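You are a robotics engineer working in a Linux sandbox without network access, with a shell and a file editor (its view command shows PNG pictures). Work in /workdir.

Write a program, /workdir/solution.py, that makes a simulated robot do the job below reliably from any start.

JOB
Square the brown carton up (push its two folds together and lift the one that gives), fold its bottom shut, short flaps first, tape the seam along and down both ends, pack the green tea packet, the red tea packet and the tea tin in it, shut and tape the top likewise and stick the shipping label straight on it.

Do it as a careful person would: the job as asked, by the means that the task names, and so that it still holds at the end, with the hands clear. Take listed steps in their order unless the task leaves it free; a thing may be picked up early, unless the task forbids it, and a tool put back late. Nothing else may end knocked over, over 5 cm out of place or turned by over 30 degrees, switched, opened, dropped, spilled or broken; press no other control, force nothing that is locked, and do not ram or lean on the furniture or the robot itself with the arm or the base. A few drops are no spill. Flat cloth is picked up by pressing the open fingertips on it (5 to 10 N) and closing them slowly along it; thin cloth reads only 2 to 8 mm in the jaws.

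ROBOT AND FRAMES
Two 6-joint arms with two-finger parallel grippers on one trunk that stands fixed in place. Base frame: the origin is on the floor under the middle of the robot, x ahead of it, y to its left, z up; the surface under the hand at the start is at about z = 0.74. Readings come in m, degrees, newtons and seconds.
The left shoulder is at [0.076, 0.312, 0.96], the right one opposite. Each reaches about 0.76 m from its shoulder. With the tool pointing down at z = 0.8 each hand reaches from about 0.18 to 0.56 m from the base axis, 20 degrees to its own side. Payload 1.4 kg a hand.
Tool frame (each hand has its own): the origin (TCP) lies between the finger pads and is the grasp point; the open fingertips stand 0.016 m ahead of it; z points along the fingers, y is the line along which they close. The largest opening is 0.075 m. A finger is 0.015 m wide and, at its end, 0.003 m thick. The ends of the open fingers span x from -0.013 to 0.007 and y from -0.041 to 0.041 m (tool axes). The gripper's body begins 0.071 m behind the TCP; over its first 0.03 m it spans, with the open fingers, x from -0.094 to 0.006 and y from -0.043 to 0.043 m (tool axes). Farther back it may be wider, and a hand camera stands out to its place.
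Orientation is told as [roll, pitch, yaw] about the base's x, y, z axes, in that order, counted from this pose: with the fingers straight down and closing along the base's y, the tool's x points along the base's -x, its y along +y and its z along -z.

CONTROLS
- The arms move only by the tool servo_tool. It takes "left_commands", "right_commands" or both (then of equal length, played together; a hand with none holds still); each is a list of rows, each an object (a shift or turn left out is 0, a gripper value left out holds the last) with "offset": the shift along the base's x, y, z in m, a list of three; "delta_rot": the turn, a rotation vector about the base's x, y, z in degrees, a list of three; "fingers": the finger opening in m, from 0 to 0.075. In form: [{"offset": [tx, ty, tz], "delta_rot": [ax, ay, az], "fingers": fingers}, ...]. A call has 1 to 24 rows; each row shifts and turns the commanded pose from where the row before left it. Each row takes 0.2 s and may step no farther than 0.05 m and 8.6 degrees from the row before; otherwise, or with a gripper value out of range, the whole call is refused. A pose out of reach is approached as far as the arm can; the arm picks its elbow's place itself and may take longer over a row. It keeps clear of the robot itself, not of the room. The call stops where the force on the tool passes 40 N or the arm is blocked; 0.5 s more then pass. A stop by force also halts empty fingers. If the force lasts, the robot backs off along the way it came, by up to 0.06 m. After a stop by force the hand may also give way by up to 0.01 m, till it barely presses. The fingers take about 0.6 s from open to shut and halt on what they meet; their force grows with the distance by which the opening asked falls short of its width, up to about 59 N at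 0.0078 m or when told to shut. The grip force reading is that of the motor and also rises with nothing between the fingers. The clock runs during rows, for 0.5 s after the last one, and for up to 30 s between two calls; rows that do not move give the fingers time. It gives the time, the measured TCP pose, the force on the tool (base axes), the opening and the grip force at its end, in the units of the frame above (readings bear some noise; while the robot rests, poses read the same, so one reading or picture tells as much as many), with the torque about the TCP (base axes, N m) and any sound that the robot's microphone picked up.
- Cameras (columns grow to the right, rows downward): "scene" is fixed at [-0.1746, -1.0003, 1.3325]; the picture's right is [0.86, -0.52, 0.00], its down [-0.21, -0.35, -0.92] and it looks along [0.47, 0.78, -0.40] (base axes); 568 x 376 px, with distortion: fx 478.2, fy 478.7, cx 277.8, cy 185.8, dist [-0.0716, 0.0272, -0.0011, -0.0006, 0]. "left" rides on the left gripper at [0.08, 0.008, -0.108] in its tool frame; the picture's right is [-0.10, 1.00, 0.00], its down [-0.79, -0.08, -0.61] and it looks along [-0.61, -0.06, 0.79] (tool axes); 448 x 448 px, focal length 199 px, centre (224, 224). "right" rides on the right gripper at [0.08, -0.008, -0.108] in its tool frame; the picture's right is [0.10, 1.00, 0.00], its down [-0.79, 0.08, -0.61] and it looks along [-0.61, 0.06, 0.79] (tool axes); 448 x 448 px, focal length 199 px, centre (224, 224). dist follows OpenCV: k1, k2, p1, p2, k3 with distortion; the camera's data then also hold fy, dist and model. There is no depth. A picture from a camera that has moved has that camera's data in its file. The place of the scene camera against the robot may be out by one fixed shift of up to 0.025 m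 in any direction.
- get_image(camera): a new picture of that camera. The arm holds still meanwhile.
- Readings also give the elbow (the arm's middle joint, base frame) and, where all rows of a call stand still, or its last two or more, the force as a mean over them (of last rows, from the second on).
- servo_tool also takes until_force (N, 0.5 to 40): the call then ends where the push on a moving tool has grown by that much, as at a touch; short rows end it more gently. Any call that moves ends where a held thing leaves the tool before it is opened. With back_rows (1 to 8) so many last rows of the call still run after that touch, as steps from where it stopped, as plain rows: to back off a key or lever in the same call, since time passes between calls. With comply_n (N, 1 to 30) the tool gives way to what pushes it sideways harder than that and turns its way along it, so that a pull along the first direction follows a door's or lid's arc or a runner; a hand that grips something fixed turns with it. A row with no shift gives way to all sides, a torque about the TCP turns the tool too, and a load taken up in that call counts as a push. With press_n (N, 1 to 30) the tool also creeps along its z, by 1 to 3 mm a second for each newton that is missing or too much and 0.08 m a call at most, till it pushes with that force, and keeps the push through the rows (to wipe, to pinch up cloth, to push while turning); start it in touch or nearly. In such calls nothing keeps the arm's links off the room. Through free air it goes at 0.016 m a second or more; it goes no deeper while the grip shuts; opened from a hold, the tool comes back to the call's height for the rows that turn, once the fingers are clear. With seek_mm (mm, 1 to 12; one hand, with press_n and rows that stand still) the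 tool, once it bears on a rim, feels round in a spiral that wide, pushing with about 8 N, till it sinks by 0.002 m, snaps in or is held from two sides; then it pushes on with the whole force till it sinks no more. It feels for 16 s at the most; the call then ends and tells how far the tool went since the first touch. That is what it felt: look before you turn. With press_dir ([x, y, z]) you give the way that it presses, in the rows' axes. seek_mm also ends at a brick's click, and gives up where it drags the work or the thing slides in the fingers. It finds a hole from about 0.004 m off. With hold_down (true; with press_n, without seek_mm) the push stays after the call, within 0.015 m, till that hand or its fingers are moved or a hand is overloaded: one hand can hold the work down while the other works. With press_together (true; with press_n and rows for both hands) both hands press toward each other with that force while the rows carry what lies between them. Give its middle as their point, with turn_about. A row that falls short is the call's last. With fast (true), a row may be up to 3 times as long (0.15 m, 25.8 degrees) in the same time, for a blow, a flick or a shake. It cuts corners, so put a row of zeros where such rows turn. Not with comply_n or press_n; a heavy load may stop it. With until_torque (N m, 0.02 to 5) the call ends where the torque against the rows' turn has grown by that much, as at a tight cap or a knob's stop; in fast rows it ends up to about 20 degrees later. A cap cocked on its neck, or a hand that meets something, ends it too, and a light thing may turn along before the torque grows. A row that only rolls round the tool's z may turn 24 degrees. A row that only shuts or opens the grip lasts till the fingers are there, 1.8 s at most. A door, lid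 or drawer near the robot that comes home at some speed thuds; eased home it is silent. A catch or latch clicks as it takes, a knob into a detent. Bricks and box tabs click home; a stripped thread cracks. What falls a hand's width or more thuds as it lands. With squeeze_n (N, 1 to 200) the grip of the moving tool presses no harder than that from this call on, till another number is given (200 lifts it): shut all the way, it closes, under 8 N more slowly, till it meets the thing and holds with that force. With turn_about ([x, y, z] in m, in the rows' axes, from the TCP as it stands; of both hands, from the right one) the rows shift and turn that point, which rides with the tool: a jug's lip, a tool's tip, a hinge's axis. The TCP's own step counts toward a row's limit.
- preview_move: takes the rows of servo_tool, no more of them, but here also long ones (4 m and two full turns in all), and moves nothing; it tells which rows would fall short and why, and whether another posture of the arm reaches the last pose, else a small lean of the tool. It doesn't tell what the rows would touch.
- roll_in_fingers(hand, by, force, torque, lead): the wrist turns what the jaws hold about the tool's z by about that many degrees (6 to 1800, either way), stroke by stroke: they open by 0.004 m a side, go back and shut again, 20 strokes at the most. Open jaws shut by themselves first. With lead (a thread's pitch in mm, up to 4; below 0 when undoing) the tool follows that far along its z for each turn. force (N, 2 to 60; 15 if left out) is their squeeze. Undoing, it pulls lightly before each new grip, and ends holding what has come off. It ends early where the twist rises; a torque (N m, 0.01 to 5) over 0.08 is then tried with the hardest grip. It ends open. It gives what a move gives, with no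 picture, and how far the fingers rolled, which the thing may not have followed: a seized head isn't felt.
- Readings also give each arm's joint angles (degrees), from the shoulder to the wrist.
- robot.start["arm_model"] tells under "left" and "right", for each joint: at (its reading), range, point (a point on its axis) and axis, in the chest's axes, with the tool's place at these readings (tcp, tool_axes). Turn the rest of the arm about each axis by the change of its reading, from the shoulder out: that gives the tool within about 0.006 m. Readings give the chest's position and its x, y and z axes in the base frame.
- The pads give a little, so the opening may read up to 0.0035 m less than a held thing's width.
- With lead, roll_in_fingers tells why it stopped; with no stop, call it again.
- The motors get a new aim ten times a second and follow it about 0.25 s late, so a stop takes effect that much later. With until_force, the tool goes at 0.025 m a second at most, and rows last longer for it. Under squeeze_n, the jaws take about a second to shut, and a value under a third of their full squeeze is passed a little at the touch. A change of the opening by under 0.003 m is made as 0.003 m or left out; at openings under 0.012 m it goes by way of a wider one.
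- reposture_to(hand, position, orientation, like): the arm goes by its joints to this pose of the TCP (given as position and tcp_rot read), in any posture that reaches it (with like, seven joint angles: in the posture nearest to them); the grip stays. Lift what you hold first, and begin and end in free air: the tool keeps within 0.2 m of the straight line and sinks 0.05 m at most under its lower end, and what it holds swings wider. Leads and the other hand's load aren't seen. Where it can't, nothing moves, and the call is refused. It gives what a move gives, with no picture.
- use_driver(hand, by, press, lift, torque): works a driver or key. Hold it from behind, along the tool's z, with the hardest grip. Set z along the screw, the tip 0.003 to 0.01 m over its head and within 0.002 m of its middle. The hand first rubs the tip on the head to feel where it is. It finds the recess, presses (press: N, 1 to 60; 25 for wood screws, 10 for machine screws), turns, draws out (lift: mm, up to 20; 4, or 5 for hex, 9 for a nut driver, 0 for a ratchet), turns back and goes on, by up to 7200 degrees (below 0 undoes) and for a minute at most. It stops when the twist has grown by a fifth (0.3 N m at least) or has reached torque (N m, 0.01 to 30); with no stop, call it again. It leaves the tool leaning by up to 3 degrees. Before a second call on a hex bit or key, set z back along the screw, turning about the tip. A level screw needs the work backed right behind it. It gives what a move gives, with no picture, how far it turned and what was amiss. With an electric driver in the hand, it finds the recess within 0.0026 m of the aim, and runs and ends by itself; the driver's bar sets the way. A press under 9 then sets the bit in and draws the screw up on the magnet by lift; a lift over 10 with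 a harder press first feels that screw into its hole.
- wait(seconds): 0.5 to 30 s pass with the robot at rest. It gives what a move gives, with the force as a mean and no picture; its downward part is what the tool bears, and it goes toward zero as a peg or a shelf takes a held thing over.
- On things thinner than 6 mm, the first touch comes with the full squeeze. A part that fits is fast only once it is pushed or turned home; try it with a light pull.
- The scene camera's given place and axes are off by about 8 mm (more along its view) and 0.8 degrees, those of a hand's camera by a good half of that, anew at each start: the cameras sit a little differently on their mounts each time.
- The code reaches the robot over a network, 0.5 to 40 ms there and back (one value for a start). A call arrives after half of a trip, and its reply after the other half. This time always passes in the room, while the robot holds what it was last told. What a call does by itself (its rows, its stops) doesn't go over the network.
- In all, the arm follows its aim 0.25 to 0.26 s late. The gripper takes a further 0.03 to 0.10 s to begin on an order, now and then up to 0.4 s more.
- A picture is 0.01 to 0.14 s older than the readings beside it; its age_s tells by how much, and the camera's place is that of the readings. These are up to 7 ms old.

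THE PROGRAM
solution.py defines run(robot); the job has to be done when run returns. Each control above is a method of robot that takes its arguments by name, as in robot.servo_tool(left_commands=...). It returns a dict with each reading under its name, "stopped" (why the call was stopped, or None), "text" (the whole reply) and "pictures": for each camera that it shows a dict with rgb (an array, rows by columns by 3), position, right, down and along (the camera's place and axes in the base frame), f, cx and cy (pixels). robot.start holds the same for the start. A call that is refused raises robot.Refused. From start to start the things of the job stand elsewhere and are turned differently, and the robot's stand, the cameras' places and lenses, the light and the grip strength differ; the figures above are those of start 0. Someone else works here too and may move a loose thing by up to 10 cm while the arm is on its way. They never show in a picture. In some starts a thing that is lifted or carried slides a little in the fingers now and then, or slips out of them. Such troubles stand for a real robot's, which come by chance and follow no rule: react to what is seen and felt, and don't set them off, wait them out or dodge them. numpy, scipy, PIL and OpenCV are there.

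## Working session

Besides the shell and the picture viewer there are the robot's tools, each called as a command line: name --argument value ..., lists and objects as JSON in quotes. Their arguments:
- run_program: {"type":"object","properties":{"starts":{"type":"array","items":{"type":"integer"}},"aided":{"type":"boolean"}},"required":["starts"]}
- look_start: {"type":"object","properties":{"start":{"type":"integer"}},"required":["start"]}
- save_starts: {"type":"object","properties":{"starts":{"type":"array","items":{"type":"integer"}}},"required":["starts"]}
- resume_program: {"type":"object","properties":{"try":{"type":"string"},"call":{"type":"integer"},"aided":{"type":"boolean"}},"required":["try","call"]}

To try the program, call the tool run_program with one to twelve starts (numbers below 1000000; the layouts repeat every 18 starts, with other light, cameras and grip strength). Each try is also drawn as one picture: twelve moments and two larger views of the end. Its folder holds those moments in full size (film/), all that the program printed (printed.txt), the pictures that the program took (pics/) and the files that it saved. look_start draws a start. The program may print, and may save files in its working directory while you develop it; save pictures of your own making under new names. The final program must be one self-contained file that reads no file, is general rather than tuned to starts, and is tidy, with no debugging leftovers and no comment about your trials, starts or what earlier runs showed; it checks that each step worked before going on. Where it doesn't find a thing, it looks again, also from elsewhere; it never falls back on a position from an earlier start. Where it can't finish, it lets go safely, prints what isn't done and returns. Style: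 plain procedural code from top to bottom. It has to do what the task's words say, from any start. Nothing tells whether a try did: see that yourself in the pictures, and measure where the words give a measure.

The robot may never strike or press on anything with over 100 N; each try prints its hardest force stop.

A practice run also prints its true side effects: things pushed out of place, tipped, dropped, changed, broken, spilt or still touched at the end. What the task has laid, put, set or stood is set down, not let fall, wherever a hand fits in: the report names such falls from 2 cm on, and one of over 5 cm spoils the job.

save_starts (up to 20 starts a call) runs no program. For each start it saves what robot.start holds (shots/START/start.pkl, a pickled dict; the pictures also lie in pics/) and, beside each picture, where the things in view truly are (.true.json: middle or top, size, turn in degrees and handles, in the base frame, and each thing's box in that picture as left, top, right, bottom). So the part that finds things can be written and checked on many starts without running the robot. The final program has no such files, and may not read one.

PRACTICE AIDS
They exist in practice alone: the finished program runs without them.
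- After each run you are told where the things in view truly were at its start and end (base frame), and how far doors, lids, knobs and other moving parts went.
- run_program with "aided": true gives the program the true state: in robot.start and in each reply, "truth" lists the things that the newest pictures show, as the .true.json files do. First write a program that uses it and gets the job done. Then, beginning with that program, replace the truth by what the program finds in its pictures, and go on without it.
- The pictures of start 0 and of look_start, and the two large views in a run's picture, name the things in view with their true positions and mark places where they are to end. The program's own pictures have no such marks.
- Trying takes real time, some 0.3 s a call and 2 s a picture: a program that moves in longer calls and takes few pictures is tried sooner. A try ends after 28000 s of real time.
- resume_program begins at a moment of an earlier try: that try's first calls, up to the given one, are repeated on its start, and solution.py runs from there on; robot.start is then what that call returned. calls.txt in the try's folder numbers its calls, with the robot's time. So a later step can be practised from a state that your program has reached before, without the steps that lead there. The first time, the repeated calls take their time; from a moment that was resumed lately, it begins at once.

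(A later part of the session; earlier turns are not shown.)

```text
truly, parts that move: brown carton left bottom flap turns from 90 (shut) to 0 (open) degrees: 0 at the start, 0 to 135.1 on the way, 89.7 at the end; brown carton front bottom flap turns from 90 (shut) to 0 (open) degrees: 0 at the start, -1.6 to 90.9 on the way, 90 at the end; brown carton left wall turns from 90 (shut) to 0 (open) degrees: 2 at the start, 2 to 135.1 on the way, 89.9 at the end; brown carton back bottom flap turns from 90 (shut) to 0 (open) degrees: 0 at the start, -3.5 to 90.3 on the way, 90 at the end; brown carton back wall turns from 90 (shut) to 0 (open) degrees: 178 at the start, 45 to 178 on the way, 90.1 at the end; brown carton left top flap turns from 90 (shut) to 0 (open) degrees: 0 at the start, -0.2 to 132 on the way, 90 at the end; brown carton right bottom flap turns from 90 (shut) to 0 (open) degrees: -0 at the start, -0 to 130.9 on the way, 89.7 at the end; brown carton front top flap turns from 90 (shut) to 0 (open) degrees: 0 at the start, -3.8 to 90.3 on the way, 90.3 at the end

start 94: the program ran to its end; ended at 287 s after 199 calls; force stops 1, the hardest at 40 N; side effects: none; picture: runs/079_start94/film.png
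truly, at the start (base frame, m): tea packet middle [0.468, 0.041, 0.768], turned -87.0 degrees; brown carton inside top [0.496, -0.276, 0.818], turned -103.0 degrees; tea packet middle [0.476, -0.121, 0.768], turned -87.0 degrees; tea tin middle [0.472, -0.04, 0.768], turned -87.0 degrees; shipping label middle [0.642, -0.032, 0.823], turned -87.0 degrees; brown carton left bottom flap middle [0.463, -0.238, 0.748], turned to 0.0 degrees (shut 90.0, open 0.0); brown carton front bottom flap middle [0.453, -0.266, 0.742], turned to 0.0 degrees (shut 90.0, open 0.0); brown carton back bottom flap middle [0.42, -0.413, 0.751], turned to 0.0 degrees (shut 90.0, open 0.0); brown carton left wall middle [0.546, -0.257, 0.748], turned to 2.0 degrees (shut 90.0, open 0.0); brown carton right bottom flap middle [0.417, -0.443, 0.744], turned to -0.0 degrees (shut 90.0, open 0.0); brown carton back wall middle [0.506, -0.432, 0.751], turned to 178.0 degrees (shut 90.0, open 0.0); brown carton right wall middle [0.5, -0.462, 0.744], turned to 2.0 degrees (shut 90.0, open 0.0); tea towel middle [0.579, 0.196, 0.768], its own corners [[0.587, 0.295, 0.749], [0.687, 0.252, 0.745], [0.643, 0.196, 0.775], [0.463, 0.204, 0.745]], 17% lying open; washing tub middle [0.596, 0.215, 0.77], turned -90.0 degrees; brown carton left top flap middle [0.629, -0.275, 0.748], turned to 0.0 degrees (shut 90.0, open 0.0); brown carton front top flap middle [0.626, -0.305, 0.742], turned to 0.0 degrees (shut 90.0, open 0.0)
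truly, at the end (base frame, m): brown carton middle [0.438, -0.306, 0.742], turned -90.0 degrees; tea packet middle [0.468, 0.041, 0.768], turned -87.0 degrees; brown carton inside top [0.394, -0.306, 0.818], turned -90.0 degrees; tea packet middle [0.476, -0.12, 0.768], turned -88.0 degrees; tea tin middle [0.472, -0.04, 0.768], turned -87.0 degrees; shipping label middle [0.642, -0.032, 0.823], turned -87.0 degrees; brown carton right wall middle [0.44, -0.486, 0.744], turned to 2.0 degrees (shut 90.0, open 0.0); brown carton right bottom flap middle [0.355, -0.486, 0.744], turned to 0.0 degrees (shut 90.0, open 0.0); brown carton left wall middle [0.438, -0.276, 0.748], turned to 2.0 degrees (shut 90.0, open 0.0); brown carton back wall middle [0.44, -0.456, 0.751], turned to 178.0 degrees (shut 90.0, open 0.0); brown carton left bottom flap middle [0.353, -0.276, 0.748], turned to 0.2 degrees (shut 90.0, open 0.0); brown carton right top flap middle [0.525, -0.485, 0.744], turned to -0.1 degrees (shut 90.0, open 0.0); brown carton back bottom flap middle [0.351, -0.456, 0.751], turned to 0.2 degrees (shut 90.0, open 0.0); brown carton left top flap middle [0.523, -0.275, 0.748], turned to 0.0 degrees (shut 90.0, open 0.0); brown carton back top flap middle [0.528, -0.455, 0.751], turned to 0.2 degrees (shut 90.0, open 0.0); brown carton front bottom flap middle [0.35, -0.306, 0.742], turned to 0.0 degrees (shut 90.0, open 0.0)
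truly, parts that move: brown carton left bottom flap turns from 90 (shut) to 0 (open) degrees: 0 at the start, 0 to 0.5 on the way, 0.2 at the end; brown carton front bottom flap turns from 90 (shut) to 0 (open) degrees: 0 at the start, -0.1 to 0.1 on the way, 0 at the end; brown carton back bottom flap turns from 90 (shut) to 0 (open) degrees: 0 at the start, 0 to 0.2 on the way, 0.2 at the end; brown carton left wall turns from 90 (shut) to 0 (open) degrees: 2 at the start, 2 to 2.1 on the way, 2 at the end; brown carton right bottom flap turns from 90 (shut) to 0 (open) degrees: -0 at the start, -0.1 to 0.1 on the way, 0 at the end; brown carton back wall turns from 90 (shut) to 0 (open) degrees: 178 at the start, 177.9 to 178 on the way, 178 at the end; brown carton right wall turns from 90 (shut) to 0 (open) degrees: 2 at the start, 2 to 2.1 on the way, 2 at the end; brown carton left top flap turns from 90 (shut) to 0 (open) degrees: 0 at the start, 0 to 0 on the way, 0 at the end
Could not push the carton's folds together: the left hand cannot reach.
Could not push the carton's folds together: the carton stays flat.
Could not push the carton's folds together: the carton stays flat.

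start 95: the program ran to its end; ended at 1330 s after 897 calls; force stops 0; side effects: none; picture: runs/079_start95/film.png
truly, at the start (base frame, m): tea packet middle [0.38, 0.232, 0.768], turned -90.0 degrees; brown carton inside top [0.451, -0.124, 0.818], turned -83.0 degrees; tea packet middle [0.38, 0.07, 0.768], turned -90.0 degrees; tea tin middle [0.38, 0.151, 0.768], turned -90.0 degrees; shipping label middle [0.55, 0.151, 0.823], turned -90.0 degrees; brown carton left bottom flap middle [0.407, -0.098, 0.748], turned to 0.0 degrees (shut 90.0, open 0.0); brown carton front bottom flap middle [0.407, -0.129, 0.742], turned to 0.0 degrees (shut 90.0, open 0.0); parts board middle [0.48, 0.151, 0.744], turned -90.0 degrees; brown carton left wall middle [0.491, -0.088, 0.748], turned to 2.0 degrees (shut 90.0, open 0.0); brown carton back bottom flap middle [0.424, -0.278, 0.751], turned to 0.0 degrees (shut 90.0, open 0.0); label feeder middle [0.576, 0.151, 0.785], turned -90.0 degrees; brown carton right bottom flap middle [0.432, -0.307, 0.744], turned to -0.0 degrees (shut 90.0, open 0.0); brown carton left top flap middle [0.576, -0.079, 0.748], turned to 0.0 degrees (shut 90.0, open 0.0); tea towel middle [0.479, 0.396, 0.768], its own corners [[0.487, 0.495, 0.749], [0.587, 0.453, 0.745], [0.543, 0.396, 0.775], [0.363, 0.404, 0.745]], 17% lying open; brown carton back wall middle [0.512, -0.267, 0.751], turned to 178.0 degrees (shut 90.0, open 0.0); brown carton front top flap middle [0.583, -0.108, 0.742], turned to 0.0 degrees (shut 90.0, open 0.0)
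truly, at the end (base frame, m): brown carton middle [0.481, -0.177, 0.792], turned -58.0 degrees; shipping label middle [0.441, -0.209, 0.845], turned -149.0 degrees; brown carton back top flap middle [0.386, -0.242, 0.843], turned to 90.1 degrees (shut 90.0, open 0.0); brown carton right top flap middle [0.452, -0.279, 0.839], turned to 90.0 degrees (shut 90.0, open 0.0); brown carton back wall middle [0.353, -0.262, 0.792], turned to 92.3 degrees (shut 90.0, open 0.0); brown carton front top flap middle [0.448, -0.197, 0.843], turned to 90.3 degrees (shut 90.0, open 0.0); brown carton left top flap middle [0.382, -0.16, 0.839], turned to 90.0 degrees (shut 90.0, open 0.0); brown carton right wall middle [0.473, -0.31, 0.792], turned to 87.7 degrees (shut 90.0, open 0.0); tea towel middle [0.479, 0.396, 0.768], its own corners [[0.487, 0.495, 0.749], [0.587, 0.453, 0.745], [0.543, 0.396, 0.775], [0.363, 0.404, 0.745]], 17% lying open; brown carton back bottom flap middle [0.386, -0.242, 0.742], turned to 90.0 degrees (shut 90.0, open 0.0); washing tub middle [0.496, 0.415, 0.77], turned -90.0 degrees; brown carton left wall middle [0.361, -0.129, 0.792], turned to 87.7 degrees (shut 90.0, open 0.0); red tape gun middle [0.499, -0.49, 0.777], turned 6.0 degrees; parts board middle [0.504, -0.499, 0.744], turned -87.0 degrees; parts board middle [0.481, 0.151, 0.744], turned -90.0 degrees
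truly, parts that move: brown carton left bottom flap turns from 90 (shut) to 0 (open) degrees: 0 at the start, 0 to 134.8 on the way, 89.7 at the end; brown carton front bottom flap turns from 90 (shut) to 0 (open) degrees: 0 at the start, -1.8 to 90.5 on the way, 90 at the end; brown carton left wall turns from 90 (shut) to 0 (open) degrees: 2 at the start, 2 to 135.1 on the way, 87.7 at the end; brown carton back bottom flap turns from 90 (shut) to 0 (open) degrees: 0 at the start, -5.1 to 90.3 on the way, 90 at the end; brown carton right bottom flap turns from 90 (shut) to 0 (open) degrees: -0 at the start, -0 to 132.6 on the way, 89.7 at the end; brown carton left top flap turns from 90 (shut) to 0 (open) degrees: 0 at the start, -0.3 to 131.1 on the way, 90 at the end; brown carton back wall turns from 90 (shut) to 0 (open) degrees: 178 at the start, 45 to 178 on the way, 92.3 at the end; brown carton front top flap turns from 90 (shut) to 0 (open) degrees: 0 at the start, -5 to 90.4 on the way, 90.3 at the end

start 96: the program ran to its end; ended at 1046 s after 720 calls; force stops 1, the hardest at 45 N; side effects: none; picture: runs/079_start96/film.png
truly, at the start (base frame, m): brown carton middle [0.396, -0.252, 0.742], turned -99.0 degrees; tea packet middle [0.332, 0.091, 0.768], turned -89.0 degrees; brown carton inside top [0.352, -0.246, 0.818], turned -99.0 degrees; tea packet middle [0.336, -0.07, 0.768], turned -89.0 degrees; tea tin middle [0.334, 0.01, 0.768], turned -89.0 degrees; shipping label middle [0.504, 0.015, 0.823], turned -89.0 degrees; parts board middle [0.434, 0.013, 0.744], turned -89.0 degrees; brown carton left bottom flap middle [0.316, -0.21, 0.748], turned to 0.0 degrees (shut 90.0, open 0.0); brown carton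 front bottom flap middle [0.308, -0.239, 0.742], turned to 0.0 degrees (shut 90.0, open 0.0); brown carton left wall middle [0.4, -0.223, 0.748], turned to 2.0 degrees (shut 90.0, open 0.0); tea towel middle [0.429, 0.246, 0.768], its own corners [[0.437, 0.345, 0.749], [0.537, 0.302, 0.745], [0.493, 0.246, 0.775], [0.313, 0.254, 0.745]], 17% lying open; brown carton back bottom flap middle [0.285, -0.387, 0.751], turned to 0.0 degrees (shut 90.0, open 0.0); label feeder middle [0.53, 0.015, 0.785], turned -89.0 degrees; brown carton left top flap middle [0.484, -0.236, 0.748], turned to 0.0 degrees (shut 90.0, open 0.0); brown carton back wall middle [0.373, -0.401, 0.751], turned to 178.0 degrees (shut 90.0, open 0.0); brown carton front top flap middle [0.484, -0.266, 0.742], turned to 0.0 degrees (shut 90.0, open 0.0)
truly, at the end (base frame, m): brown carton middle [0.486, -0.253, 0.792], turned -89.0 degrees; tea packet middle [0.434, -0.304, 0.767], turned 179.0 degrees; brown carton inside top [0.41, -0.255, 0.748], turned -89.0 degrees; tea packet middle [0.446, -0.199, 0.767], turned 2.0 degrees; tea tin middle [0.391, -0.188, 0.768], turned -50.0 degrees; brown carton right top flap middle [0.413, -0.363, 0.877], turned to 1.2 degrees (shut 90.0, open 0.0); brown carton left top flap middle [0.407, -0.151, 0.877], turned to 1.4 degrees (shut 90.0, open 0.0); brown carton back top flap middle [0.333, -0.262, 0.881], turned to -0.6 degrees (shut 90.0, open 0.0); brown carton front top flap middle [0.479, -0.253, 0.881], turned to 10.9 degrees (shut 90.0, open 0.0); brown carton right wall middle [0.412, -0.364, 0.792], turned to 88.0 degrees (shut 90.0, open 0.0); brown carton back wall middle [0.333, -0.262, 0.792], turned to 92.0 degrees (shut 90.0, open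 0.0); brown carton right bottom flap middle [0.41, -0.326, 0.745], turned to 89.7 degrees (shut 90.0, open 0.0); brown carton left wall middle [0.407, -0.151, 0.792], turned to 88.0 degrees (shut 90.0, open 0.0); brown carton back bottom flap middle [0.371, -0.261, 0.742], turned to 90.0 degrees (shut 90.0, open 0.0); brown carton front bottom flap middle [0.448, -0.254, 0.742], turned to 90.0 degrees (shut 90.0, open 0.0); brown carton left bottom flap middle [0.409, -0.189, 0.745], turned to 89.7 degrees (shut 90.0, open 0.0)
truly, parts that move: brown carton left bottom flap turns from 90 (shut) to 0 (open) degrees: 0 at the start, 0 to 136.4 on the way, 89.7 at the end; brown carton front bottom flap turns from 90 (shut) to 0 (open) degrees: 0 at the start, 0 to 90.6 on the way, 90 at the end; brown carton left wall turns from 90 (shut) to 0 (open) degrees: 2 at the start, 2 to 135.1 on the way, 88 at the end; brown carton back bottom flap turns from 90 (shut) to 0 (open) degrees: 0 at the start, -3.6 to 90.3 on the way, 90 at the end; brown carton left top flap turns from 90 (shut) to 0 (open) degrees: 0 at the start, -0.6 to 2.3 on the way, 1.4 at the end; brown carton back wall turns from 90 (shut) to 0 (open) degrees: 178 at the start, 45 to 178 on the way, 92 at the end; brown carton front top flap turns from 90 (shut) to 0 (open) degrees: 0 at the start, -2.9 to 27.3 on the way, 10.9 at the end; brown carton back top flap turns from 90 (shut) to 0 (open) degrees: 0 at the start, -3.1 to 6.2 on the way, -0.6 at the end
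Could not turn the carton upright: the arm was stopped: stopped in row 9 (right hand): the force on the tool passed its limit at 45 N (the readings are from after the stop); the commanded pose is now the measured one.
Could not pack the red tea packet: the fingers missed the red tea packet.
Could not fold the short top flaps: a flap stands up again.
Could not fold the short top flaps: a flap stands up again.
Could not fold the short top flaps: a flap stands up again.

start 97: the program ran to its end; ended at 1372 s after 926 calls; force stops 0; side effects: none; picture: runs/079_start97/film.png
truly, at the start (base frame, m): tea packet middle [0.29, 0.197, 0.768], turned -90.0 degrees; brown carton inside top [0.376, -0.132, 0.818], turned -108.0 degrees; tea packet middle [0.29, 0.035, 0.768], turned -90.0 degrees; tea tin middle [0.29, 0.116, 0.768], turned -90.0 degrees; shipping label middle [0.46, 0.116, 0.823], turned -90.0 degrees; brown carton left bottom flap middle [0.347, -0.091, 0.748], turned to 0.0 degrees (shut 90.0, open 0.0); brown carton front bottom flap middle [0.334, -0.118, 0.742], turned to 0.0 degrees (shut 90.0, open 0.0); parts board middle [0.39, 0.116, 0.744], turned -90.0 degrees; brown carton left wall middle [0.428, -0.117, 0.748], turned to 2.0 degrees (shut 90.0, open 0.0); label feeder middle [0.486, 0.116, 0.785], turned -90.0 degrees; brown carton back bottom flap middle [0.288, -0.261, 0.751], turned to 0.0 degrees (shut 90.0, open 0.0); brown carton back wall middle [0.373, -0.288, 0.751], turned to 178.0 degrees (shut 90.0, open 0.0); brown carton right bottom flap middle [0.283, -0.291, 0.744], turned to -0.0 degrees (shut 90.0, open 0.0); brown carton left top flap middle [0.508, -0.142, 0.748], turned to 0.0 degrees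 (shut 90.0, open 0.0); brown carton front top flap middle [0.503, -0.172, 0.742], turned to 0.0 degrees (shut 90.0, open 0.0); brown carton right wall middle [0.363, -0.317, 0.744], turned to 2.0 degrees (shut 90.0, open 0.0)
truly, at the end (base frame, m): brown carton middle [0.437, -0.191, 0.792], turned -57.0 degrees; shipping label middle [0.396, -0.216, 0.845], turned -147.0 degrees; brown carton back top flap middle [0.342, -0.256, 0.843], turned to 90.1 degrees (shut 90.0, open 0.0); brown carton right top flap middle [0.411, -0.291, 0.839], turned to 90.0 degrees (shut 90.0, open 0.0); brown carton front top flap middle [0.406, -0.212, 0.843], turned to 90.3 degrees (shut 90.0, open 0.0); brown carton back wall middle [0.31, -0.277, 0.792], turned to 90.7 degrees (shut 90.0, open 0.0); brown carton left top flap middle [0.336, -0.176, 0.839], turned to 90.0 degrees (shut 90.0, open 0.0); brown carton right wall middle [0.432, -0.323, 0.792], turned to 89.3 degrees (shut 90.0, open 0.0); tea towel middle [0.379, 0.346, 0.768], its own corners [[0.387, 0.445, 0.749], [0.487, 0.402, 0.745], [0.443, 0.346, 0.775], [0.263, 0.354, 0.745]], 17% lying open; washing tub middle [0.396, 0.365, 0.77], turned -90.0 degrees; red tape gun middle [0.363, -0.541, 0.777], turned 8.0 degrees; brown carton back bottom flap middle [0.342, -0.256, 0.742], turned to 90.0 degrees (shut 90.0, open 0.0); brown carton left wall middle [0.315, -0.144, 0.792], turned to 89.3 degrees (shut 90.0, open 0.0); parts board middle [0.386, -0.55, 0.744], turned -90.0 degrees; parts board middle [0.39, 0.116, 0.744], turned -90.0 degrees; label feeder middle [0.486, 0.116, 0.785], turned -90.0 degrees
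truly, parts that move: brown carton left bottom flap turns from 90 (shut) to 0 (open) degrees: 0 at the start, 0 to 133.4 on the way, 89.7 at the end; brown carton front bottom flap turns from 90 (shut) to 0 (open) degrees: 0 at the start, -0.1 to 90.8 on the way, 90 at the end; brown carton left wall turns from 90 (shut) to 0 (open) degrees: 2 at the start, 2 to 135.1 on the way, 89.3 at the end; brown carton back bottom flap turns from 90 (shut) to 0 (open) degrees: 0 at the start, -3.9 to 90.3 on the way, 90 at the end; brown carton back wall turns from 90 (shut) to 0 (open) degrees: 178 at the start, 45 to 178 on the way, 90.7 at the end; brown carton right bottom flap turns from 90 (shut) to 0 (open) degrees: -0 at the start, -0 to 132.8 on the way, 89.7 at the end; brown carton left top flap turns from 90 (shut) to 0 (open) degrees: 0 at the start, -0.4 to 131 on the way, 90 at the end; brown carton front top flap turns from 90 (shut) to 0 (open) degrees: 0 at the start, -2.5 to 90.4 on the way, 90.3 at the end
Could not pack the red tea packet: the fingers missed the red tea packet.

start 98: the program ran to its end; ended at 1355 s after 926 calls; force stops 0; side effects: none; picture: runs/079_start98/film.png
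truly, at the start (base frame, m): brown carton middle [0.443, -0.127, 0.742], turned -95.0 degrees; tea packet middle [0.396, 0.246, 0.768], turned -90.0 degrees; brown carton inside top [0.398, -0.123, 0.818], turned -95.0 degrees; tea packet middle [0.396, 0.084, 0.768], turned -90.0 degrees; tea tin middle [0.396, 0.165, 0.768], turned -90.0 degrees; shipping label middle [0.566, 0.165, 0.823], turned -90.0 degrees; brown carton left bottom flap middle [0.361, -0.089, 0.748], turned to 0.0 degrees (shut 90.0, open 0.0); brown carton front bottom flap middle [0.354, -0.119, 0.742], turned to 0.0 degrees (shut 90.0, open 0.0); brown carton left wall middle [0.445, -0.097, 0.748], turned to 2.0 degrees (shut 90.0, open 0.0); brown carton back bottom flap middle [0.34, -0.268, 0.751], turned to 0.0 degrees (shut 90.0, open 0.0); brown carton back wall middle [0.429, -0.276, 0.751], turned to 178.0 degrees (shut 90.0, open 0.0); brown carton left top flap middle [0.53, -0.105, 0.748], turned to 0.0 degrees (shut 90.0, open 0.0); brown carton front top flap middle [0.531, -0.136, 0.742], turned to 0.0 degrees (shut 90.0, open 0.0); brown carton back top flap middle [0.517, -0.285, 0.751], turned to 0.0 degrees (shut 90.0, open 0.0); tea towel middle [0.479, 0.396, 0.768], its own corners [[0.487, 0.495, 0.749], [0.587, 0.452, 0.745], [0.543, 0.396, 0.775], [0.363, 0.404, 0.745]], 17% lying open; washing tub middle [0.496, 0.415, 0.77], turned -90.0 degrees
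truly, at the end (base frame, m): brown carton middle [0.488, -0.181, 0.792], turned -57.0 degrees; shipping label middle [0.451, -0.21, 0.845], turned -147.0 degrees; brown carton back top flap middle [0.393, -0.247, 0.843], turned to 90.3 degrees (shut 90.0, open 0.0); brown carton right top flap middle [0.461, -0.282, 0.839], turned to 90.0 degrees (shut 90.0, open 0.0); brown carton back wall middle [0.361, -0.268, 0.792], turned to 91.9 degrees (shut 90.0, open 0.0); brown carton left top flap middle [0.388, -0.166, 0.839], turned to 90.0 degrees (shut 90.0, open 0.0); brown carton front top flap middle [0.456, -0.201, 0.843], turned to 90.3 degrees (shut 90.0, open 0.0); brown carton right wall middle [0.482, -0.314, 0.792], turned to 88.1 degrees (shut 90.0, open 0.0); tea towel middle [0.479, 0.396, 0.768], its own corners [[0.487, 0.495, 0.749], [0.587, 0.452, 0.745], [0.543, 0.396, 0.775], [0.363, 0.404, 0.745]], 17% lying open; brown carton left wall middle [0.367, -0.134, 0.792], turned to 88.1 degrees (shut 90.0, open 0.0); red tape gun middle [0.486, -0.495, 0.777], turned 4.0 degrees; washing tub middle [0.496, 0.415, 0.77], turned -90.0 degrees; parts board middle [0.499, -0.498, 0.744], turned -87.0 degrees; parts board middle [0.496, 0.165, 0.744], turned -90.0 degrees
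truly, parts that move: brown carton left bottom flap turns from 90 (shut) to 0 (open) degrees: 0 at the start, -0.5 to 134.8 on the way, 89.7 at the end; brown carton front bottom flap turns from 90 (shut) to 0 (open) degrees: 0 at the start, 0 to 90.7 on the way, 90 at the end; brown carton left wall turns from 90 (shut) to 0 (open) degrees: 2 at the start, 2 to 135.1 on the way, 88.1 at the end; brown carton back bottom flap turns from 90 (shut) to 0 (open) degrees: 0 at the start, -3.6 to 90.3 on the way, 90 at the end; brown carton back wall turns from 90 (shut) to 0 (open) degrees: 178 at the start, 45 to 178 on the way, 91.9 at the end; brown carton left top flap turns from 90 (shut) to 0 (open) degrees: 0 at the start, -1.5 to 131 on the way, 90 at the end; brown carton front top flap turns from 90 (shut) to 0 (open) degrees: 0 at the start, -2.8 to 90.4 on the way, 90.3 at the end; brown carton back top flap turns from 90 (shut) to 0 (open) degrees: 0 at the start, -4.8 to 90.6 on the way, 90.3 at the end

start 99: the program ran to its end; ended at 776 s after 492 calls; force stops 0; side effects: order carton front top is still touched; picture: runs/079_start99/film.png
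truly, at the start (base frame, m): tea packet middle [0.606, -0.044, 0.768], turned 82.0 degrees; brown carton inside top [0.449, -0.223, 0.818], turned -85.0 degrees; tea packet middle [0.628, 0.116, 0.768], turned 82.0 degrees; tea tin middle [0.617, 0.036, 0.768], turned 82.0 degrees; shipping label middle [0.449, 0.06, 0.823], turned 82.0 degrees; brown carton left bottom flap middle [0.406, -0.197, 0.748], turned to 0.0 degrees (shut 90.0, open 0.0); brown carton front bottom flap middle [0.405, -0.227, 0.742], turned to 0.0 degrees (shut 90.0, open 0.0); brown carton left wall middle [0.491, -0.19, 0.748], turned to 2.0 degrees (shut 90.0, open 0.0); brown carton back bottom flap middle [0.418, -0.377, 0.751], turned to 0.0 degrees (shut 90.0, open 0.0); brown carton right bottom flap middle [0.425, -0.406, 0.744], turned to -0.0 degrees (shut 90.0, open 0.0); brown carton back wall middle [0.507, -0.369, 0.751], turned to 178.0 degrees (shut 90.0, open 0.0); brown carton left top flap middle [0.576, -0.182, 0.748], turned to 0.0 degrees (shut 90.0, open 0.0); brown carton front top flap middle [0.582, -0.212, 0.742], turned to 0.0 degrees (shut 90.0, open 0.0); brown carton right wall middle [0.509, -0.399, 0.744], turned to 2.0 degrees (shut 90.0, open 0.0); label feeder middle [0.423, 0.063, 0.785], turned 82.0 degrees; tea towel middle [0.529, 0.296, 0.768], its own corners [[0.537, 0.395, 0.749], [0.637, 0.352, 0.745], [0.593, 0.296, 0.775], [0.413, 0.304, 0.745]], 17% lying open
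truly, at the end (base frame, m): brown carton middle [0.281, -0.283, 0.885], turned -88.0 degrees; tea packet middle [0.606, -0.044, 0.768], turned 82.0 degrees; brown carton inside top [0.351, -0.281, 0.832], turned -88.0 degrees; tea packet middle [0.628, 0.117, 0.768], turned 82.0 degrees; tea tin middle [0.617, 0.036, 0.768], turned 82.0 degrees; shipping label middle [0.449, 0.06, 0.823], turned 82.0 degrees; brown carton front bottom flap middle [0.342, -0.281, 0.869], turned to 90.1 degrees (shut 90.0, open 0.0); brown carton left bottom flap middle [0.351, -0.215, 0.832], turned to 89.8 degrees (shut 90.0, open 0.0); brown carton left wall middle [0.306, -0.179, 0.813], turned to 87.9 degrees (shut 90.0, open 0.0); brown carton front top flap middle [0.199, -0.286, 0.851], turned to 0.7 degrees (shut 90.0, open 0.0); brown carton right bottom flap middle [0.357, -0.352, 0.832], turned to 89.8 degrees (shut 90.0, open 0.0); brown carton left top flap middle [0.228, -0.182, 0.78], turned to 0.0 degrees (shut 90.0, open 0.0); brown carton right wall middle [0.315, -0.392, 0.816], turned to 87.9 degrees (shut 90.0, open 0.0); brown carton back bottom flap middle [0.372, -0.286, 0.798], turned to 89.7 degrees (shut 90.0, open 0.0); brown carton back wall middle [0.34, -0.288, 0.744], turned to 92.1 degrees (shut 90.0, open 0.0); brown carton right top flap middle [0.236, -0.396, 0.784], turned to 0.2 degrees (shut 90.0, open 0.0)
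truly, parts that move: brown carton left bottom flap turns from 90 (shut) to 0 (open) degrees: 0 at the start, 0 to 132.9 on the way, 89.8 at the end; brown carton front bottom flap turns from 90 (shut) to 0 (open) degrees: 0 at the start, 0 to 90.8 on the way, 90.1 at the end; brown carton left wall turns from 90 (shut) to 0 (open) degrees: 2 at the start, 2 to 135.1 on the way, 87.9 at the end; brown carton back bottom flap turns from 90 (shut) to 0 (open) degrees: 0 at the start, -3.2 to 90.3 on the way, 89.7 at the end; brown carton right bottom flap turns from 90 (shut) to 0 (open) degrees: -0 at the start, -0.2 to 133.3 on the way, 89.8 at the end; brown carton back wall turns from 90 (shut) to 0 (open) degrees: 178 at the start, 45 to 178 on the way, 92.1 at the end; brown carton left top flap turns from 90 (shut) to 0 (open) degrees: 0 at the start, 0 to 0 on the way, 0 at the end; brown carton front top flap turns from 90 (shut) to 0 (open) degrees: 0 at the start, -4 to 4.3 on the way, 0.7 at the end
Could not push the carton's folds together: the carton stays flat.
Could not turn the carton upright: the carton was not found.
Could not turn the carton upright: the carton was not found.
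Could not turn the carton upright: the carton was not found.

start 100: the program ran to its end; ended at 1474 s after 1007 calls; force stops 0; side effects: none; picture: runs/079_start100/film.png
truly, at the start (base frame, m): tea packet middle [0.332, 0.192, 0.768], turned -93.0 degrees; brown carton inside top [0.417, -0.137, 0.818], turned -106.0 degrees; tea packet middle [0.323, 0.03, 0.768], turned -93.0 degrees; tea tin middle [0.328, 0.111, 0.768], turned -93.0 degrees; shipping label middle [0.497, 0.101, 0.823], turned -93.0 degrees; brown carton left bottom flap middle [0.387, -0.097, 0.748], turned to 0.0 degrees (shut 90.0, open 0.0); brown carton front bottom flap middle [0.375, -0.125, 0.742], turned to 0.0 degrees (shut 90.0, open 0.0); parts board middle [0.427, 0.105, 0.744], turned -93.0 degrees; brown carton back bottom flap middle [0.335, -0.269, 0.751], turned to 0.0 degrees (shut 90.0, open 0.0); brown carton left wall middle [0.468, -0.12, 0.748], turned to 2.0 degrees (shut 90.0, open 0.0); label feeder middle [0.523, 0.099, 0.785], turned -93.0 degrees; brown carton back wall middle [0.42, -0.293, 0.751], turned to 178.0 degrees (shut 90.0, open 0.0); tea towel middle [0.429, 0.346, 0.768], its own corners [[0.437, 0.445, 0.749], [0.537, 0.402, 0.745], [0.493, 0.346, 0.775], [0.313, 0.354, 0.745]], 17% lying open; brown carton left top flap middle [0.55, -0.143, 0.748], turned to 0.0 degrees (shut 90.0, open 0.0); brown carton front top flap middle [0.546, -0.173, 0.742], turned to 0.0 degrees (shut 90.0, open 0.0); washing tub middle [0.446, 0.365, 0.77], turned -90.0 degrees
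truly, at the end (base frame, m): brown carton middle [0.495, -0.196, 0.792], turned -57.0 degrees; shipping label middle [0.454, -0.227, 0.845], turned -147.0 degrees; brown carton back top flap middle [0.4, -0.263, 0.843], turned to 90.1 degrees (shut 90.0, open 0.0); brown carton right top flap middle [0.468, -0.298, 0.839], turned to 90.0 degrees (shut 90.0, open 0.0); brown carton back wall middle [0.368, -0.283, 0.792], turned to 91.9 degrees (shut 90.0, open 0.0); brown carton left top flap middle [0.395, -0.181, 0.839], turned to 90.0 degrees (shut 90.0, open 0.0); brown carton front top flap middle [0.463, -0.217, 0.843], turned to 90.3 degrees (shut 90.0, open 0.0); brown carton right wall middle [0.489, -0.329, 0.792], turned to 88.1 degrees (shut 90.0, open 0.0); tea towel middle [0.429, 0.346, 0.768], its own corners [[0.437, 0.445, 0.749], [0.537, 0.402, 0.745], [0.493, 0.346, 0.775], [0.313, 0.354, 0.745]], 17% lying open; brown carton left wall middle [0.373, -0.15, 0.792], turned to 88.1 degrees (shut 90.0, open 0.0); washing tub middle [0.446, 0.365, 0.77], turned -90.0 degrees; red tape gun middle [0.437, -0.556, 0.777], turned -4.0 degrees; parts board middle [0.443, -0.558, 0.744], turned -94.0 degrees
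truly, parts that move: brown carton left bottom flap turns from 90 (shut) to 0 (open) degrees: 0 at the start, 0 to 135.6 on the way, 89.7 at the end; brown carton front bottom flap turns from 90 (shut) to 0 (open) degrees: 0 at the start, 0 to 90.5 on the way, 90 at the end; brown carton back bottom flap turns from 90 (shut) to 0 (open) degrees: 0 at the start, -3 to 90.3 on the way, 90 at the end; brown carton left wall turns from 90 (shut) to 0 (open) degrees: 2 at the start, 2 to 135.1 on the way, 88.1 at the end; brown carton back wall turns from 90 (shut) to 0 (open) degrees: 178 at the start, 45 to 178 on the way, 91.9 at the end; brown carton left top flap turns from 90 (shut) to 0 (open) degrees: 0 at the start, -1.5 to 132.1 on the way, 90 at the end; brown carton front top flap turns from 90 (shut) to 0 (open) degrees: 0 at the start, -3.7 to 90.3 on the way, 90.3 at the end; brown carton back top flap turns from 90 (shut) to 0 (open) degrees: 0 at the start, -3.9 to 90.3 on the way, 90.1 at the end
Could not pack the tea tin: the fingers missed the tea tin.
Could not tape the top: the tape does not run in one piece from the near end.

start 101: the program ran to its end; ended at 1385 s after 957 calls; force stops 0; side effects: none; picture: runs/079_start101/film.png
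truly, at the start (base frame, m): tea packet middle [0.428, 0.192, 0.768], turned -88.0 degrees; brown carton inside top [0.468, -0.143, 0.818], turned -85.0 degrees; tea packet middle [0.433, 0.03, 0.768], turned -88.0 degrees; tea tin middle [0.43, 0.111, 0.768], turned -88.0 degrees; shipping label middle [0.6, 0.116, 0.823], turned -88.0 degrees; brown carton left bottom flap middle [0.425, -0.117, 0.748], turned to 0.0 degrees (shut 90.0, open 0.0); brown carton front bottom flap middle [0.424, -0.147, 0.742], turned to 0.0 degrees (shut 90.0, open 0.0); parts board middle [0.53, 0.114, 0.744], turned -88.0 degrees; brown carton left wall middle [0.509, -0.109, 0.748], turned to 2.0 degrees (shut 90.0, open 0.0); brown carton back bottom flap middle [0.437, -0.297, 0.751], turned to 0.0 degrees (shut 90.0, open 0.0); brown carton right bottom flap middle [0.443, -0.326, 0.744], turned to -0.0 degrees (shut 90.0, open 0.0); brown carton back wall middle [0.525, -0.289, 0.751], turned to 178.0 degrees (shut 90.0, open 0.0); label feeder middle [0.626, 0.117, 0.785], turned -88.0 degrees; tea towel middle [0.529, 0.346, 0.768], its own corners [[0.537, 0.445, 0.749], [0.637, 0.403, 0.745], [0.593, 0.346, 0.775], [0.413, 0.354, 0.745]], 17% lying open; brown carton left top flap middle [0.594, -0.102, 0.748], turned to 0.0 degrees (shut 90.0, open 0.0); brown carton right wall middle [0.528, -0.319, 0.744], turned to 2.0 degrees (shut 90.0, open 0.0)
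truly, at the end (base frame, m): brown carton middle [0.5, -0.186, 0.792], turned -58.0 degrees; shipping label middle [0.46, -0.216, 0.845], turned -148.0 degrees; brown carton back top flap middle [0.406, -0.252, 0.843], turned to 90.1 degrees (shut 90.0, open 0.0); brown carton right top flap middle [0.472, -0.288, 0.839], turned to 90.0 degrees (shut 90.0, open 0.0); brown carton back wall middle [0.374, -0.272, 0.792], turned to 92.4 degrees (shut 90.0, open 0.0); brown carton left top flap middle [0.402, -0.17, 0.839], turned to 90.0 degrees (shut 90.0, open 0.0); brown carton front top flap middle [0.468, -0.206, 0.843], turned to 90.3 degrees (shut 90.0, open 0.0); brown carton right wall middle [0.494, -0.319, 0.792], turned to 87.6 degrees (shut 90.0, open 0.0); brown carton back bottom flap middle [0.406, -0.252, 0.742], turned to 90.0 degrees (shut 90.0, open 0.0); brown carton left wall middle [0.38, -0.138, 0.792], turned to 87.6 degrees (shut 90.0, open 0.0); tea towel middle [0.529, 0.346, 0.768], its own corners [[0.537, 0.445, 0.749], [0.637, 0.403, 0.745], [0.593, 0.346, 0.775], [0.413, 0.354, 0.745]], 17% lying open; washing tub middle [0.546, 0.365, 0.77], turned -90.0 degrees; red tape gun middle [0.534, -0.528, 0.777], turned -6.0 degrees
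truly, parts that move: brown carton left bottom flap turns from 90 (shut) to 0 (open) degrees: 0 at the start, 0 to 135.7 on the way, 89.7 at the end; brown carton front bottom flap turns from 90 (shut) to 0 (open) degrees: 0 at the start, -0.7 to 90.6 on the way, 90 at the end; brown carton left wall turns from 90 (shut) to 0 (open) degrees: 2 at the start, 2 to 135.1 on the way, 87.6 at the end; brown carton back bottom flap turns from 90 (shut) to 0 (open) degrees: 0 at the start, -4 to 90.3 on the way, 90 at the end; brown carton right bottom flap turns from 90 (shut) to 0 (open) degrees: -0 at the start, -0 to 133.1 on the way, 89.7 at the end; brown carton back wall turns from 90 (shut) to 0 (open) degrees: 178 at the start, 45 to 178 on the way, 92.4 at the end; brown carton left top flap turns from 90 (shut) to 0 (open) degrees: 0 at the start, -1.4 to 131 on the way, 90 at the end; brown carton right wall turns from 90 (shut) to 0 (open) degrees: 2 at the start, 2 to 135.1 on the way, 87.6 at the end
Could not tape the bottom: the right hand cannot reach.
Could not pack the tea tin: the fingers missed the tea tin.

start 103: the program ran to its end; ended at 1492 s after 1017 calls; force stops 0; side effects: none; picture: runs/079_start103/film.png
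truly, at the start (base frame, m): brown carton middle [0.376, -0.195, 0.742], turned -90.0 degrees; tea packet middle [0.296, 0.146, 0.768], turned -90.0 degrees; brown carton inside top [0.331, -0.195, 0.818], turned -90.0 degrees; tea packet middle [0.296, -0.016, 0.768], turned -90.0 degrees; tea tin middle [0.296, 0.065, 0.768], turned -90.0 degrees; shipping label middle [0.466, 0.065, 0.823], turned -90.0 degrees; brown carton left bottom flap middle [0.291, -0.165, 0.748], turned to 0.0 degrees (shut 90.0, open 0.0); brown carton front bottom flap middle [0.287, -0.195, 0.742], turned to 0.0 degrees (shut 90.0, open 0.0); brown carton left wall middle [0.376, -0.165, 0.748], turned to 2.0 degrees (shut 90.0, open 0.0); brown carton back bottom flap middle [0.287, -0.345, 0.751], turned to 0.0 degrees (shut 90.0, open 0.0); brown carton back wall middle [0.376, -0.345, 0.751], turned to 178.0 degrees (shut 90.0, open 0.0); brown carton left top flap middle [0.461, -0.165, 0.748], turned to 0.0 degrees (shut 90.0, open 0.0); brown carton front top flap middle [0.465, -0.195, 0.742], turned to 0.0 degrees (shut 90.0, open 0.0); brown carton right bottom flap middle [0.291, -0.375, 0.744], turned to -0.0 degrees (shut 90.0, open 0.0); brown carton right wall middle [0.376, -0.375, 0.744], turned to 2.0 degrees (shut 90.0, open 0.0); parts board middle [0.396, 0.065, 0.744], turned -90.0 degrees
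truly, at the end (base frame, m): brown carton middle [0.442, -0.191, 0.792], turned -59.0 degrees; shipping label middle [0.406, -0.216, 0.845], turned -149.0 degrees; brown carton back top flap middle [0.346, -0.255, 0.843], turned to 90.3 degrees (shut 90.0, open 0.0); brown carton right top flap middle [0.412, -0.292, 0.839], turned to 90.0 degrees (shut 90.0, open 0.0); brown carton front top flap middle [0.409, -0.21, 0.843], turned to 90.3 degrees (shut 90.0, open 0.0); brown carton back wall middle [0.313, -0.275, 0.792], turned to 92.5 degrees (shut 90.0, open 0.0); brown carton left top flap middle [0.343, -0.173, 0.839], turned to 90.0 degrees (shut 90.0, open 0.0); brown carton right wall middle [0.433, -0.324, 0.792], turned to 87.5 degrees (shut 90.0, open 0.0); tea towel middle [0.379, 0.296, 0.768], its own corners [[0.387, 0.395, 0.749], [0.487, 0.352, 0.745], [0.443, 0.296, 0.775], [0.263, 0.304, 0.745]], 17% lying open; washing tub middle [0.396, 0.315, 0.77], turned -90.0 degrees; brown carton back bottom flap middle [0.346, -0.255, 0.742], turned to 90.0 degrees (shut 90.0, open 0.0); brown carton left wall middle [0.322, -0.141, 0.792], turned to 87.5 degrees (shut 90.0, open 0.0); red tape gun middle [0.381, -0.611, 0.777], turned 1.0 degrees; parts board middle [0.396, -0.605, 0.744], turned -90.0 degrees
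truly, parts that move: brown carton left bottom flap turns from 90 (shut) to 0 (open) degrees: 0 at the start, 0 to 134.6 on the way, 89.7 at the end; brown carton front bottom flap turns from 90 (shut) to 0 (open) degrees: 0 at the start, 0 to 90.6 on the way, 90 at the end; brown carton left wall turns from 90 (shut) to 0 (open) degrees: 2 at the start, 2 to 135.1 on the way, 87.5 at the end; brown carton back bottom flap turns from 90 (shut) to 0 (open) degrees: 0 at the start, -4 to 90.3 on the way, 90 at the end; brown carton back wall turns from 90 (shut) to 0 (open) degrees: 178 at the start, 45 to 178 on the way, 92.5 at the end; brown carton left top flap turns from 90 (shut) to 0 (open) degrees: 0 at the start, 0 to 132 on the way, 90 at the end; brown carton front top flap turns from 90 (shut) to 0 (open) degrees: 0 at the start, -3.3 to 90.3 on the way, 90.3 at the end; brown carton right bottom flap turns from 90 (shut) to 0 (open) degrees: -0 at the start, -0 to 130.7 on the way, 89.7 at the end
Could not pack the green tea packet: the fingers missed the green tea packet.
```

```bash
cd /workdir; for s in 94 96 99 91; do echo == $s; grep -v "look\|grip\|let go\|swung\|taped" runs/079_start$s/notes.txt | cut -c1-170 | head -50; done
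```

```text
== 94
[0 0s] === step 0 find the things
[45 108s] === step 1 push the carton's folds together
[48 109s]   adapt 37.7 cpu2
[59 131s] PRINT Could not push the carton's folds together: the left hand cannot reach.
[64 134s]   adapt 58.0 cpu2
[103 184s]   STOP stopped in row 4 (left hand): the force on the tool passed its limit at 40 N (the readings are from after the 
[111 192s] PRINT Could not push the carton's folds together: the carton stays flat.
[197 282s] PRINT Could not push the carton's folds together: the carton stays flat.
[198 287s] FAILED
[199 287s] end (439 -381 746) r90 p-0 y90.4 w2.0 [0 0 0 0|nan 0 0 -0]
== 96
[0 0s] === step 0 find the things
[45 108s] === step 1 push the carton's folds together
[99 175s] === step 2 square the carton up
[139 284s] === step 3 turn its bottom up
[171 325s] === step 4 fold the short bottom flaps
[199 373s] === step 5 fold the long bottom flaps
[251 454s] === step 6 tape the bottom
[337 562s]   HEARD rip
[339 564s]   HEARD rip
[343 568s]   HEARD rip
[344 570s]   HEARD rip
[345 571s]   HEARD rip
[353 587s]   HEARD rip
[354 589s]   HEARD rip
[355 591s]   HEARD rip
[356 592s]   HEARD rip
[361 597s]   HEARD rip
[364 600s]   HEARD rip
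[367 603s]   HEARD snap, rip, snap
[392 649s] === step 7 turn the carton upright
[396 650s]   adapt 6.4 cpu4
[415 689s]   STOP stopped in row 9 (right hand): the force on the tool passed its limit at 45 N (the readings are from after the
[415 689s] PRINT Could not turn the carton upright: the arm was stopped: stopped in row 9 (right hand): the force on the tool passed its limit at 45 N (the readings are f
[450 728s] === step 8 pack the green tea packet
[485 774s]   LAG [-0.1  0.5  0.2  2.6  0.3 -0.5] q [  1.   7. 115.  28.  57.  86.] T [0.01, -0.06, 0.04] F [-0.8, 0.5, 6.9]
[505 794s] === step 9 pack the red tea packet
[524 819s] PRINT Could not pack the red tea packet: the fingers missed the red tea packet.
[554 854s]   LAG [ 0.1  0.3  0.2  2.8 -1.   0.7] q [  1.  10. 110.  35. 129. -96.] T [0.14, -0.12, -0.08] F [-0.3, -1.1, 5.9]
[557 855s]   LAG [ 0.1  0.1  1.2 -3.6  0.4 -0.2] q [  1.  14. 110.  40. 128. -95.] T [0.05, -0.03, 0.04] F [-3.4, 0.5, -0.5]
[576 875s] === step 10 pack the tea tin
[624 930s] === step 11 fold the short top flaps
[651 967s] PRINT Could not fold the short top flaps: a flap stands up again.
[695 1017s] PRINT Could not fold the short top flaps: a flap stands up again.
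[718 1042s] PRINT Could not fold the short top flaps: a flap stands up again.
[719 1046s] FAILED
[720 1046s] end (410 -257 792) r-0 p-0 y91.5 w88.0 [90 90 90 90|11 -1 1 1]
== 99
[0 0s] === step 0 find the things
[45 107s] === step 1 push the carton's folds together
[94 166s] PRINT Could not push the carton's folds together: the carton stays flat.
[148 230s] === step 2 square the carton up
[188 341s] === step 3 turn its bottom up
[220 382s] === step 4 fold the short bottom flaps
[248 431s] === step 5 fold the long bottom flaps
[300 511s] === step 6 tape the bottom
[384 613s]   HEARD rip
[389 618s]   HEARD rip
[390 620s]   HEARD rip
[391 622s]   HEARD rip
[392 624s]   adapt 8.1 cpu3
[398 638s]   HEARD rip
[399 640s]   HEARD rip
[400 641s]   HEARD rip
[401 643s]   HEARD rip
[406 648s]   HEARD rip
[408 649s]   HEARD rip
[411 652s]   HEARD snap
[436 698s] === step 7 turn the carton upright
[440 699s]   adapt 6.4 cpu4
[471 750s] PRINT Could not turn the carton upright: the carton was not found.
[481 762s] PRINT Could not turn the carton upright: the carton was not found.
[491 773s] PRINT Could not turn the carton upright: the carton was not found.
[491 773s] FAILED
[492 773s] end (310 -286 815) r247 p1 y92.3 w87.9 [90 90 90 90|1 nan 0 0]
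== 91
[0 0s] === step 0 find the things
[45 108s] === step 1 push the carton's folds together
[99 172s] === step 2 square the carton up
[139 281s] === step 3 turn its bottom up
[171 321s] === step 4 fold the short bottom flaps
[199 370s] === step 5 fold the long bottom flaps
[251 452s] === step 6 tape the bottom
[335 557s]   HEARD rip
[336 558s]   HEARD rip
[341 564s]   HEARD rip
[342 565s]   HEARD rip
[343 567s]   HEARD rip
[348 579s]   HEARD rip
[349 580s]   HEARD rip
[350 582s]   HEARD rip
[351 583s]   HEARD rip
[356 588s]   HEARD rip
[359 590s]   HEARD rip
[362 594s]   HEARD snap
[386 638s] === step 7 turn the carton upright
[390 639s]   adapt 6.8 cpu4
[409 679s]   STOP stopped in row 9 (right hand): the force on the tool passed its limit at 41 N (the readings are from after the
[409 679s] PRINT Could not turn the carton upright: the arm was stopped: stopped in row 9 (right hand): the force on the tool passed its limit at 41 N (the readings are f
[444 717s] === step 8 pack the green tea packet
[493 777s] === step 9 pack the red tea packet
[536 828s] === step 10 pack the tea tin
[585 884s] === step 11 fold the short top flaps
[614 940s] === step 12 fold the long top flaps
[666 1021s] === step 13 tape the top
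[729 1101s]   HEARD rip
[731 1103s]   HEARD rip
[735 1107s]   HEARD rip
[736 1109s]   HEARD rip
[737 1110s]   HEARD rip
[746 1128s]   HEARD rip
[747 1130s]   HEARD rip
[748 1131s]   HEARD rip
[749 1132s]   HEARD rip
[754 1137s]   HEARD rip
[757 1140s]   HEARD rip
[758 1141s]   HEARD rip
[760 1143s]   HEARD snap
[784 1186s] === step 14 lay the tape gun as it was
[813 1218s] === step 15 stick the label on
[871 1300s] === step 16 draw the hands back
[875 1305s] end (421 -229 792) r0 p-0 y122.1 w87.4 [nan 90 nan nan|90 90 90 90]
```

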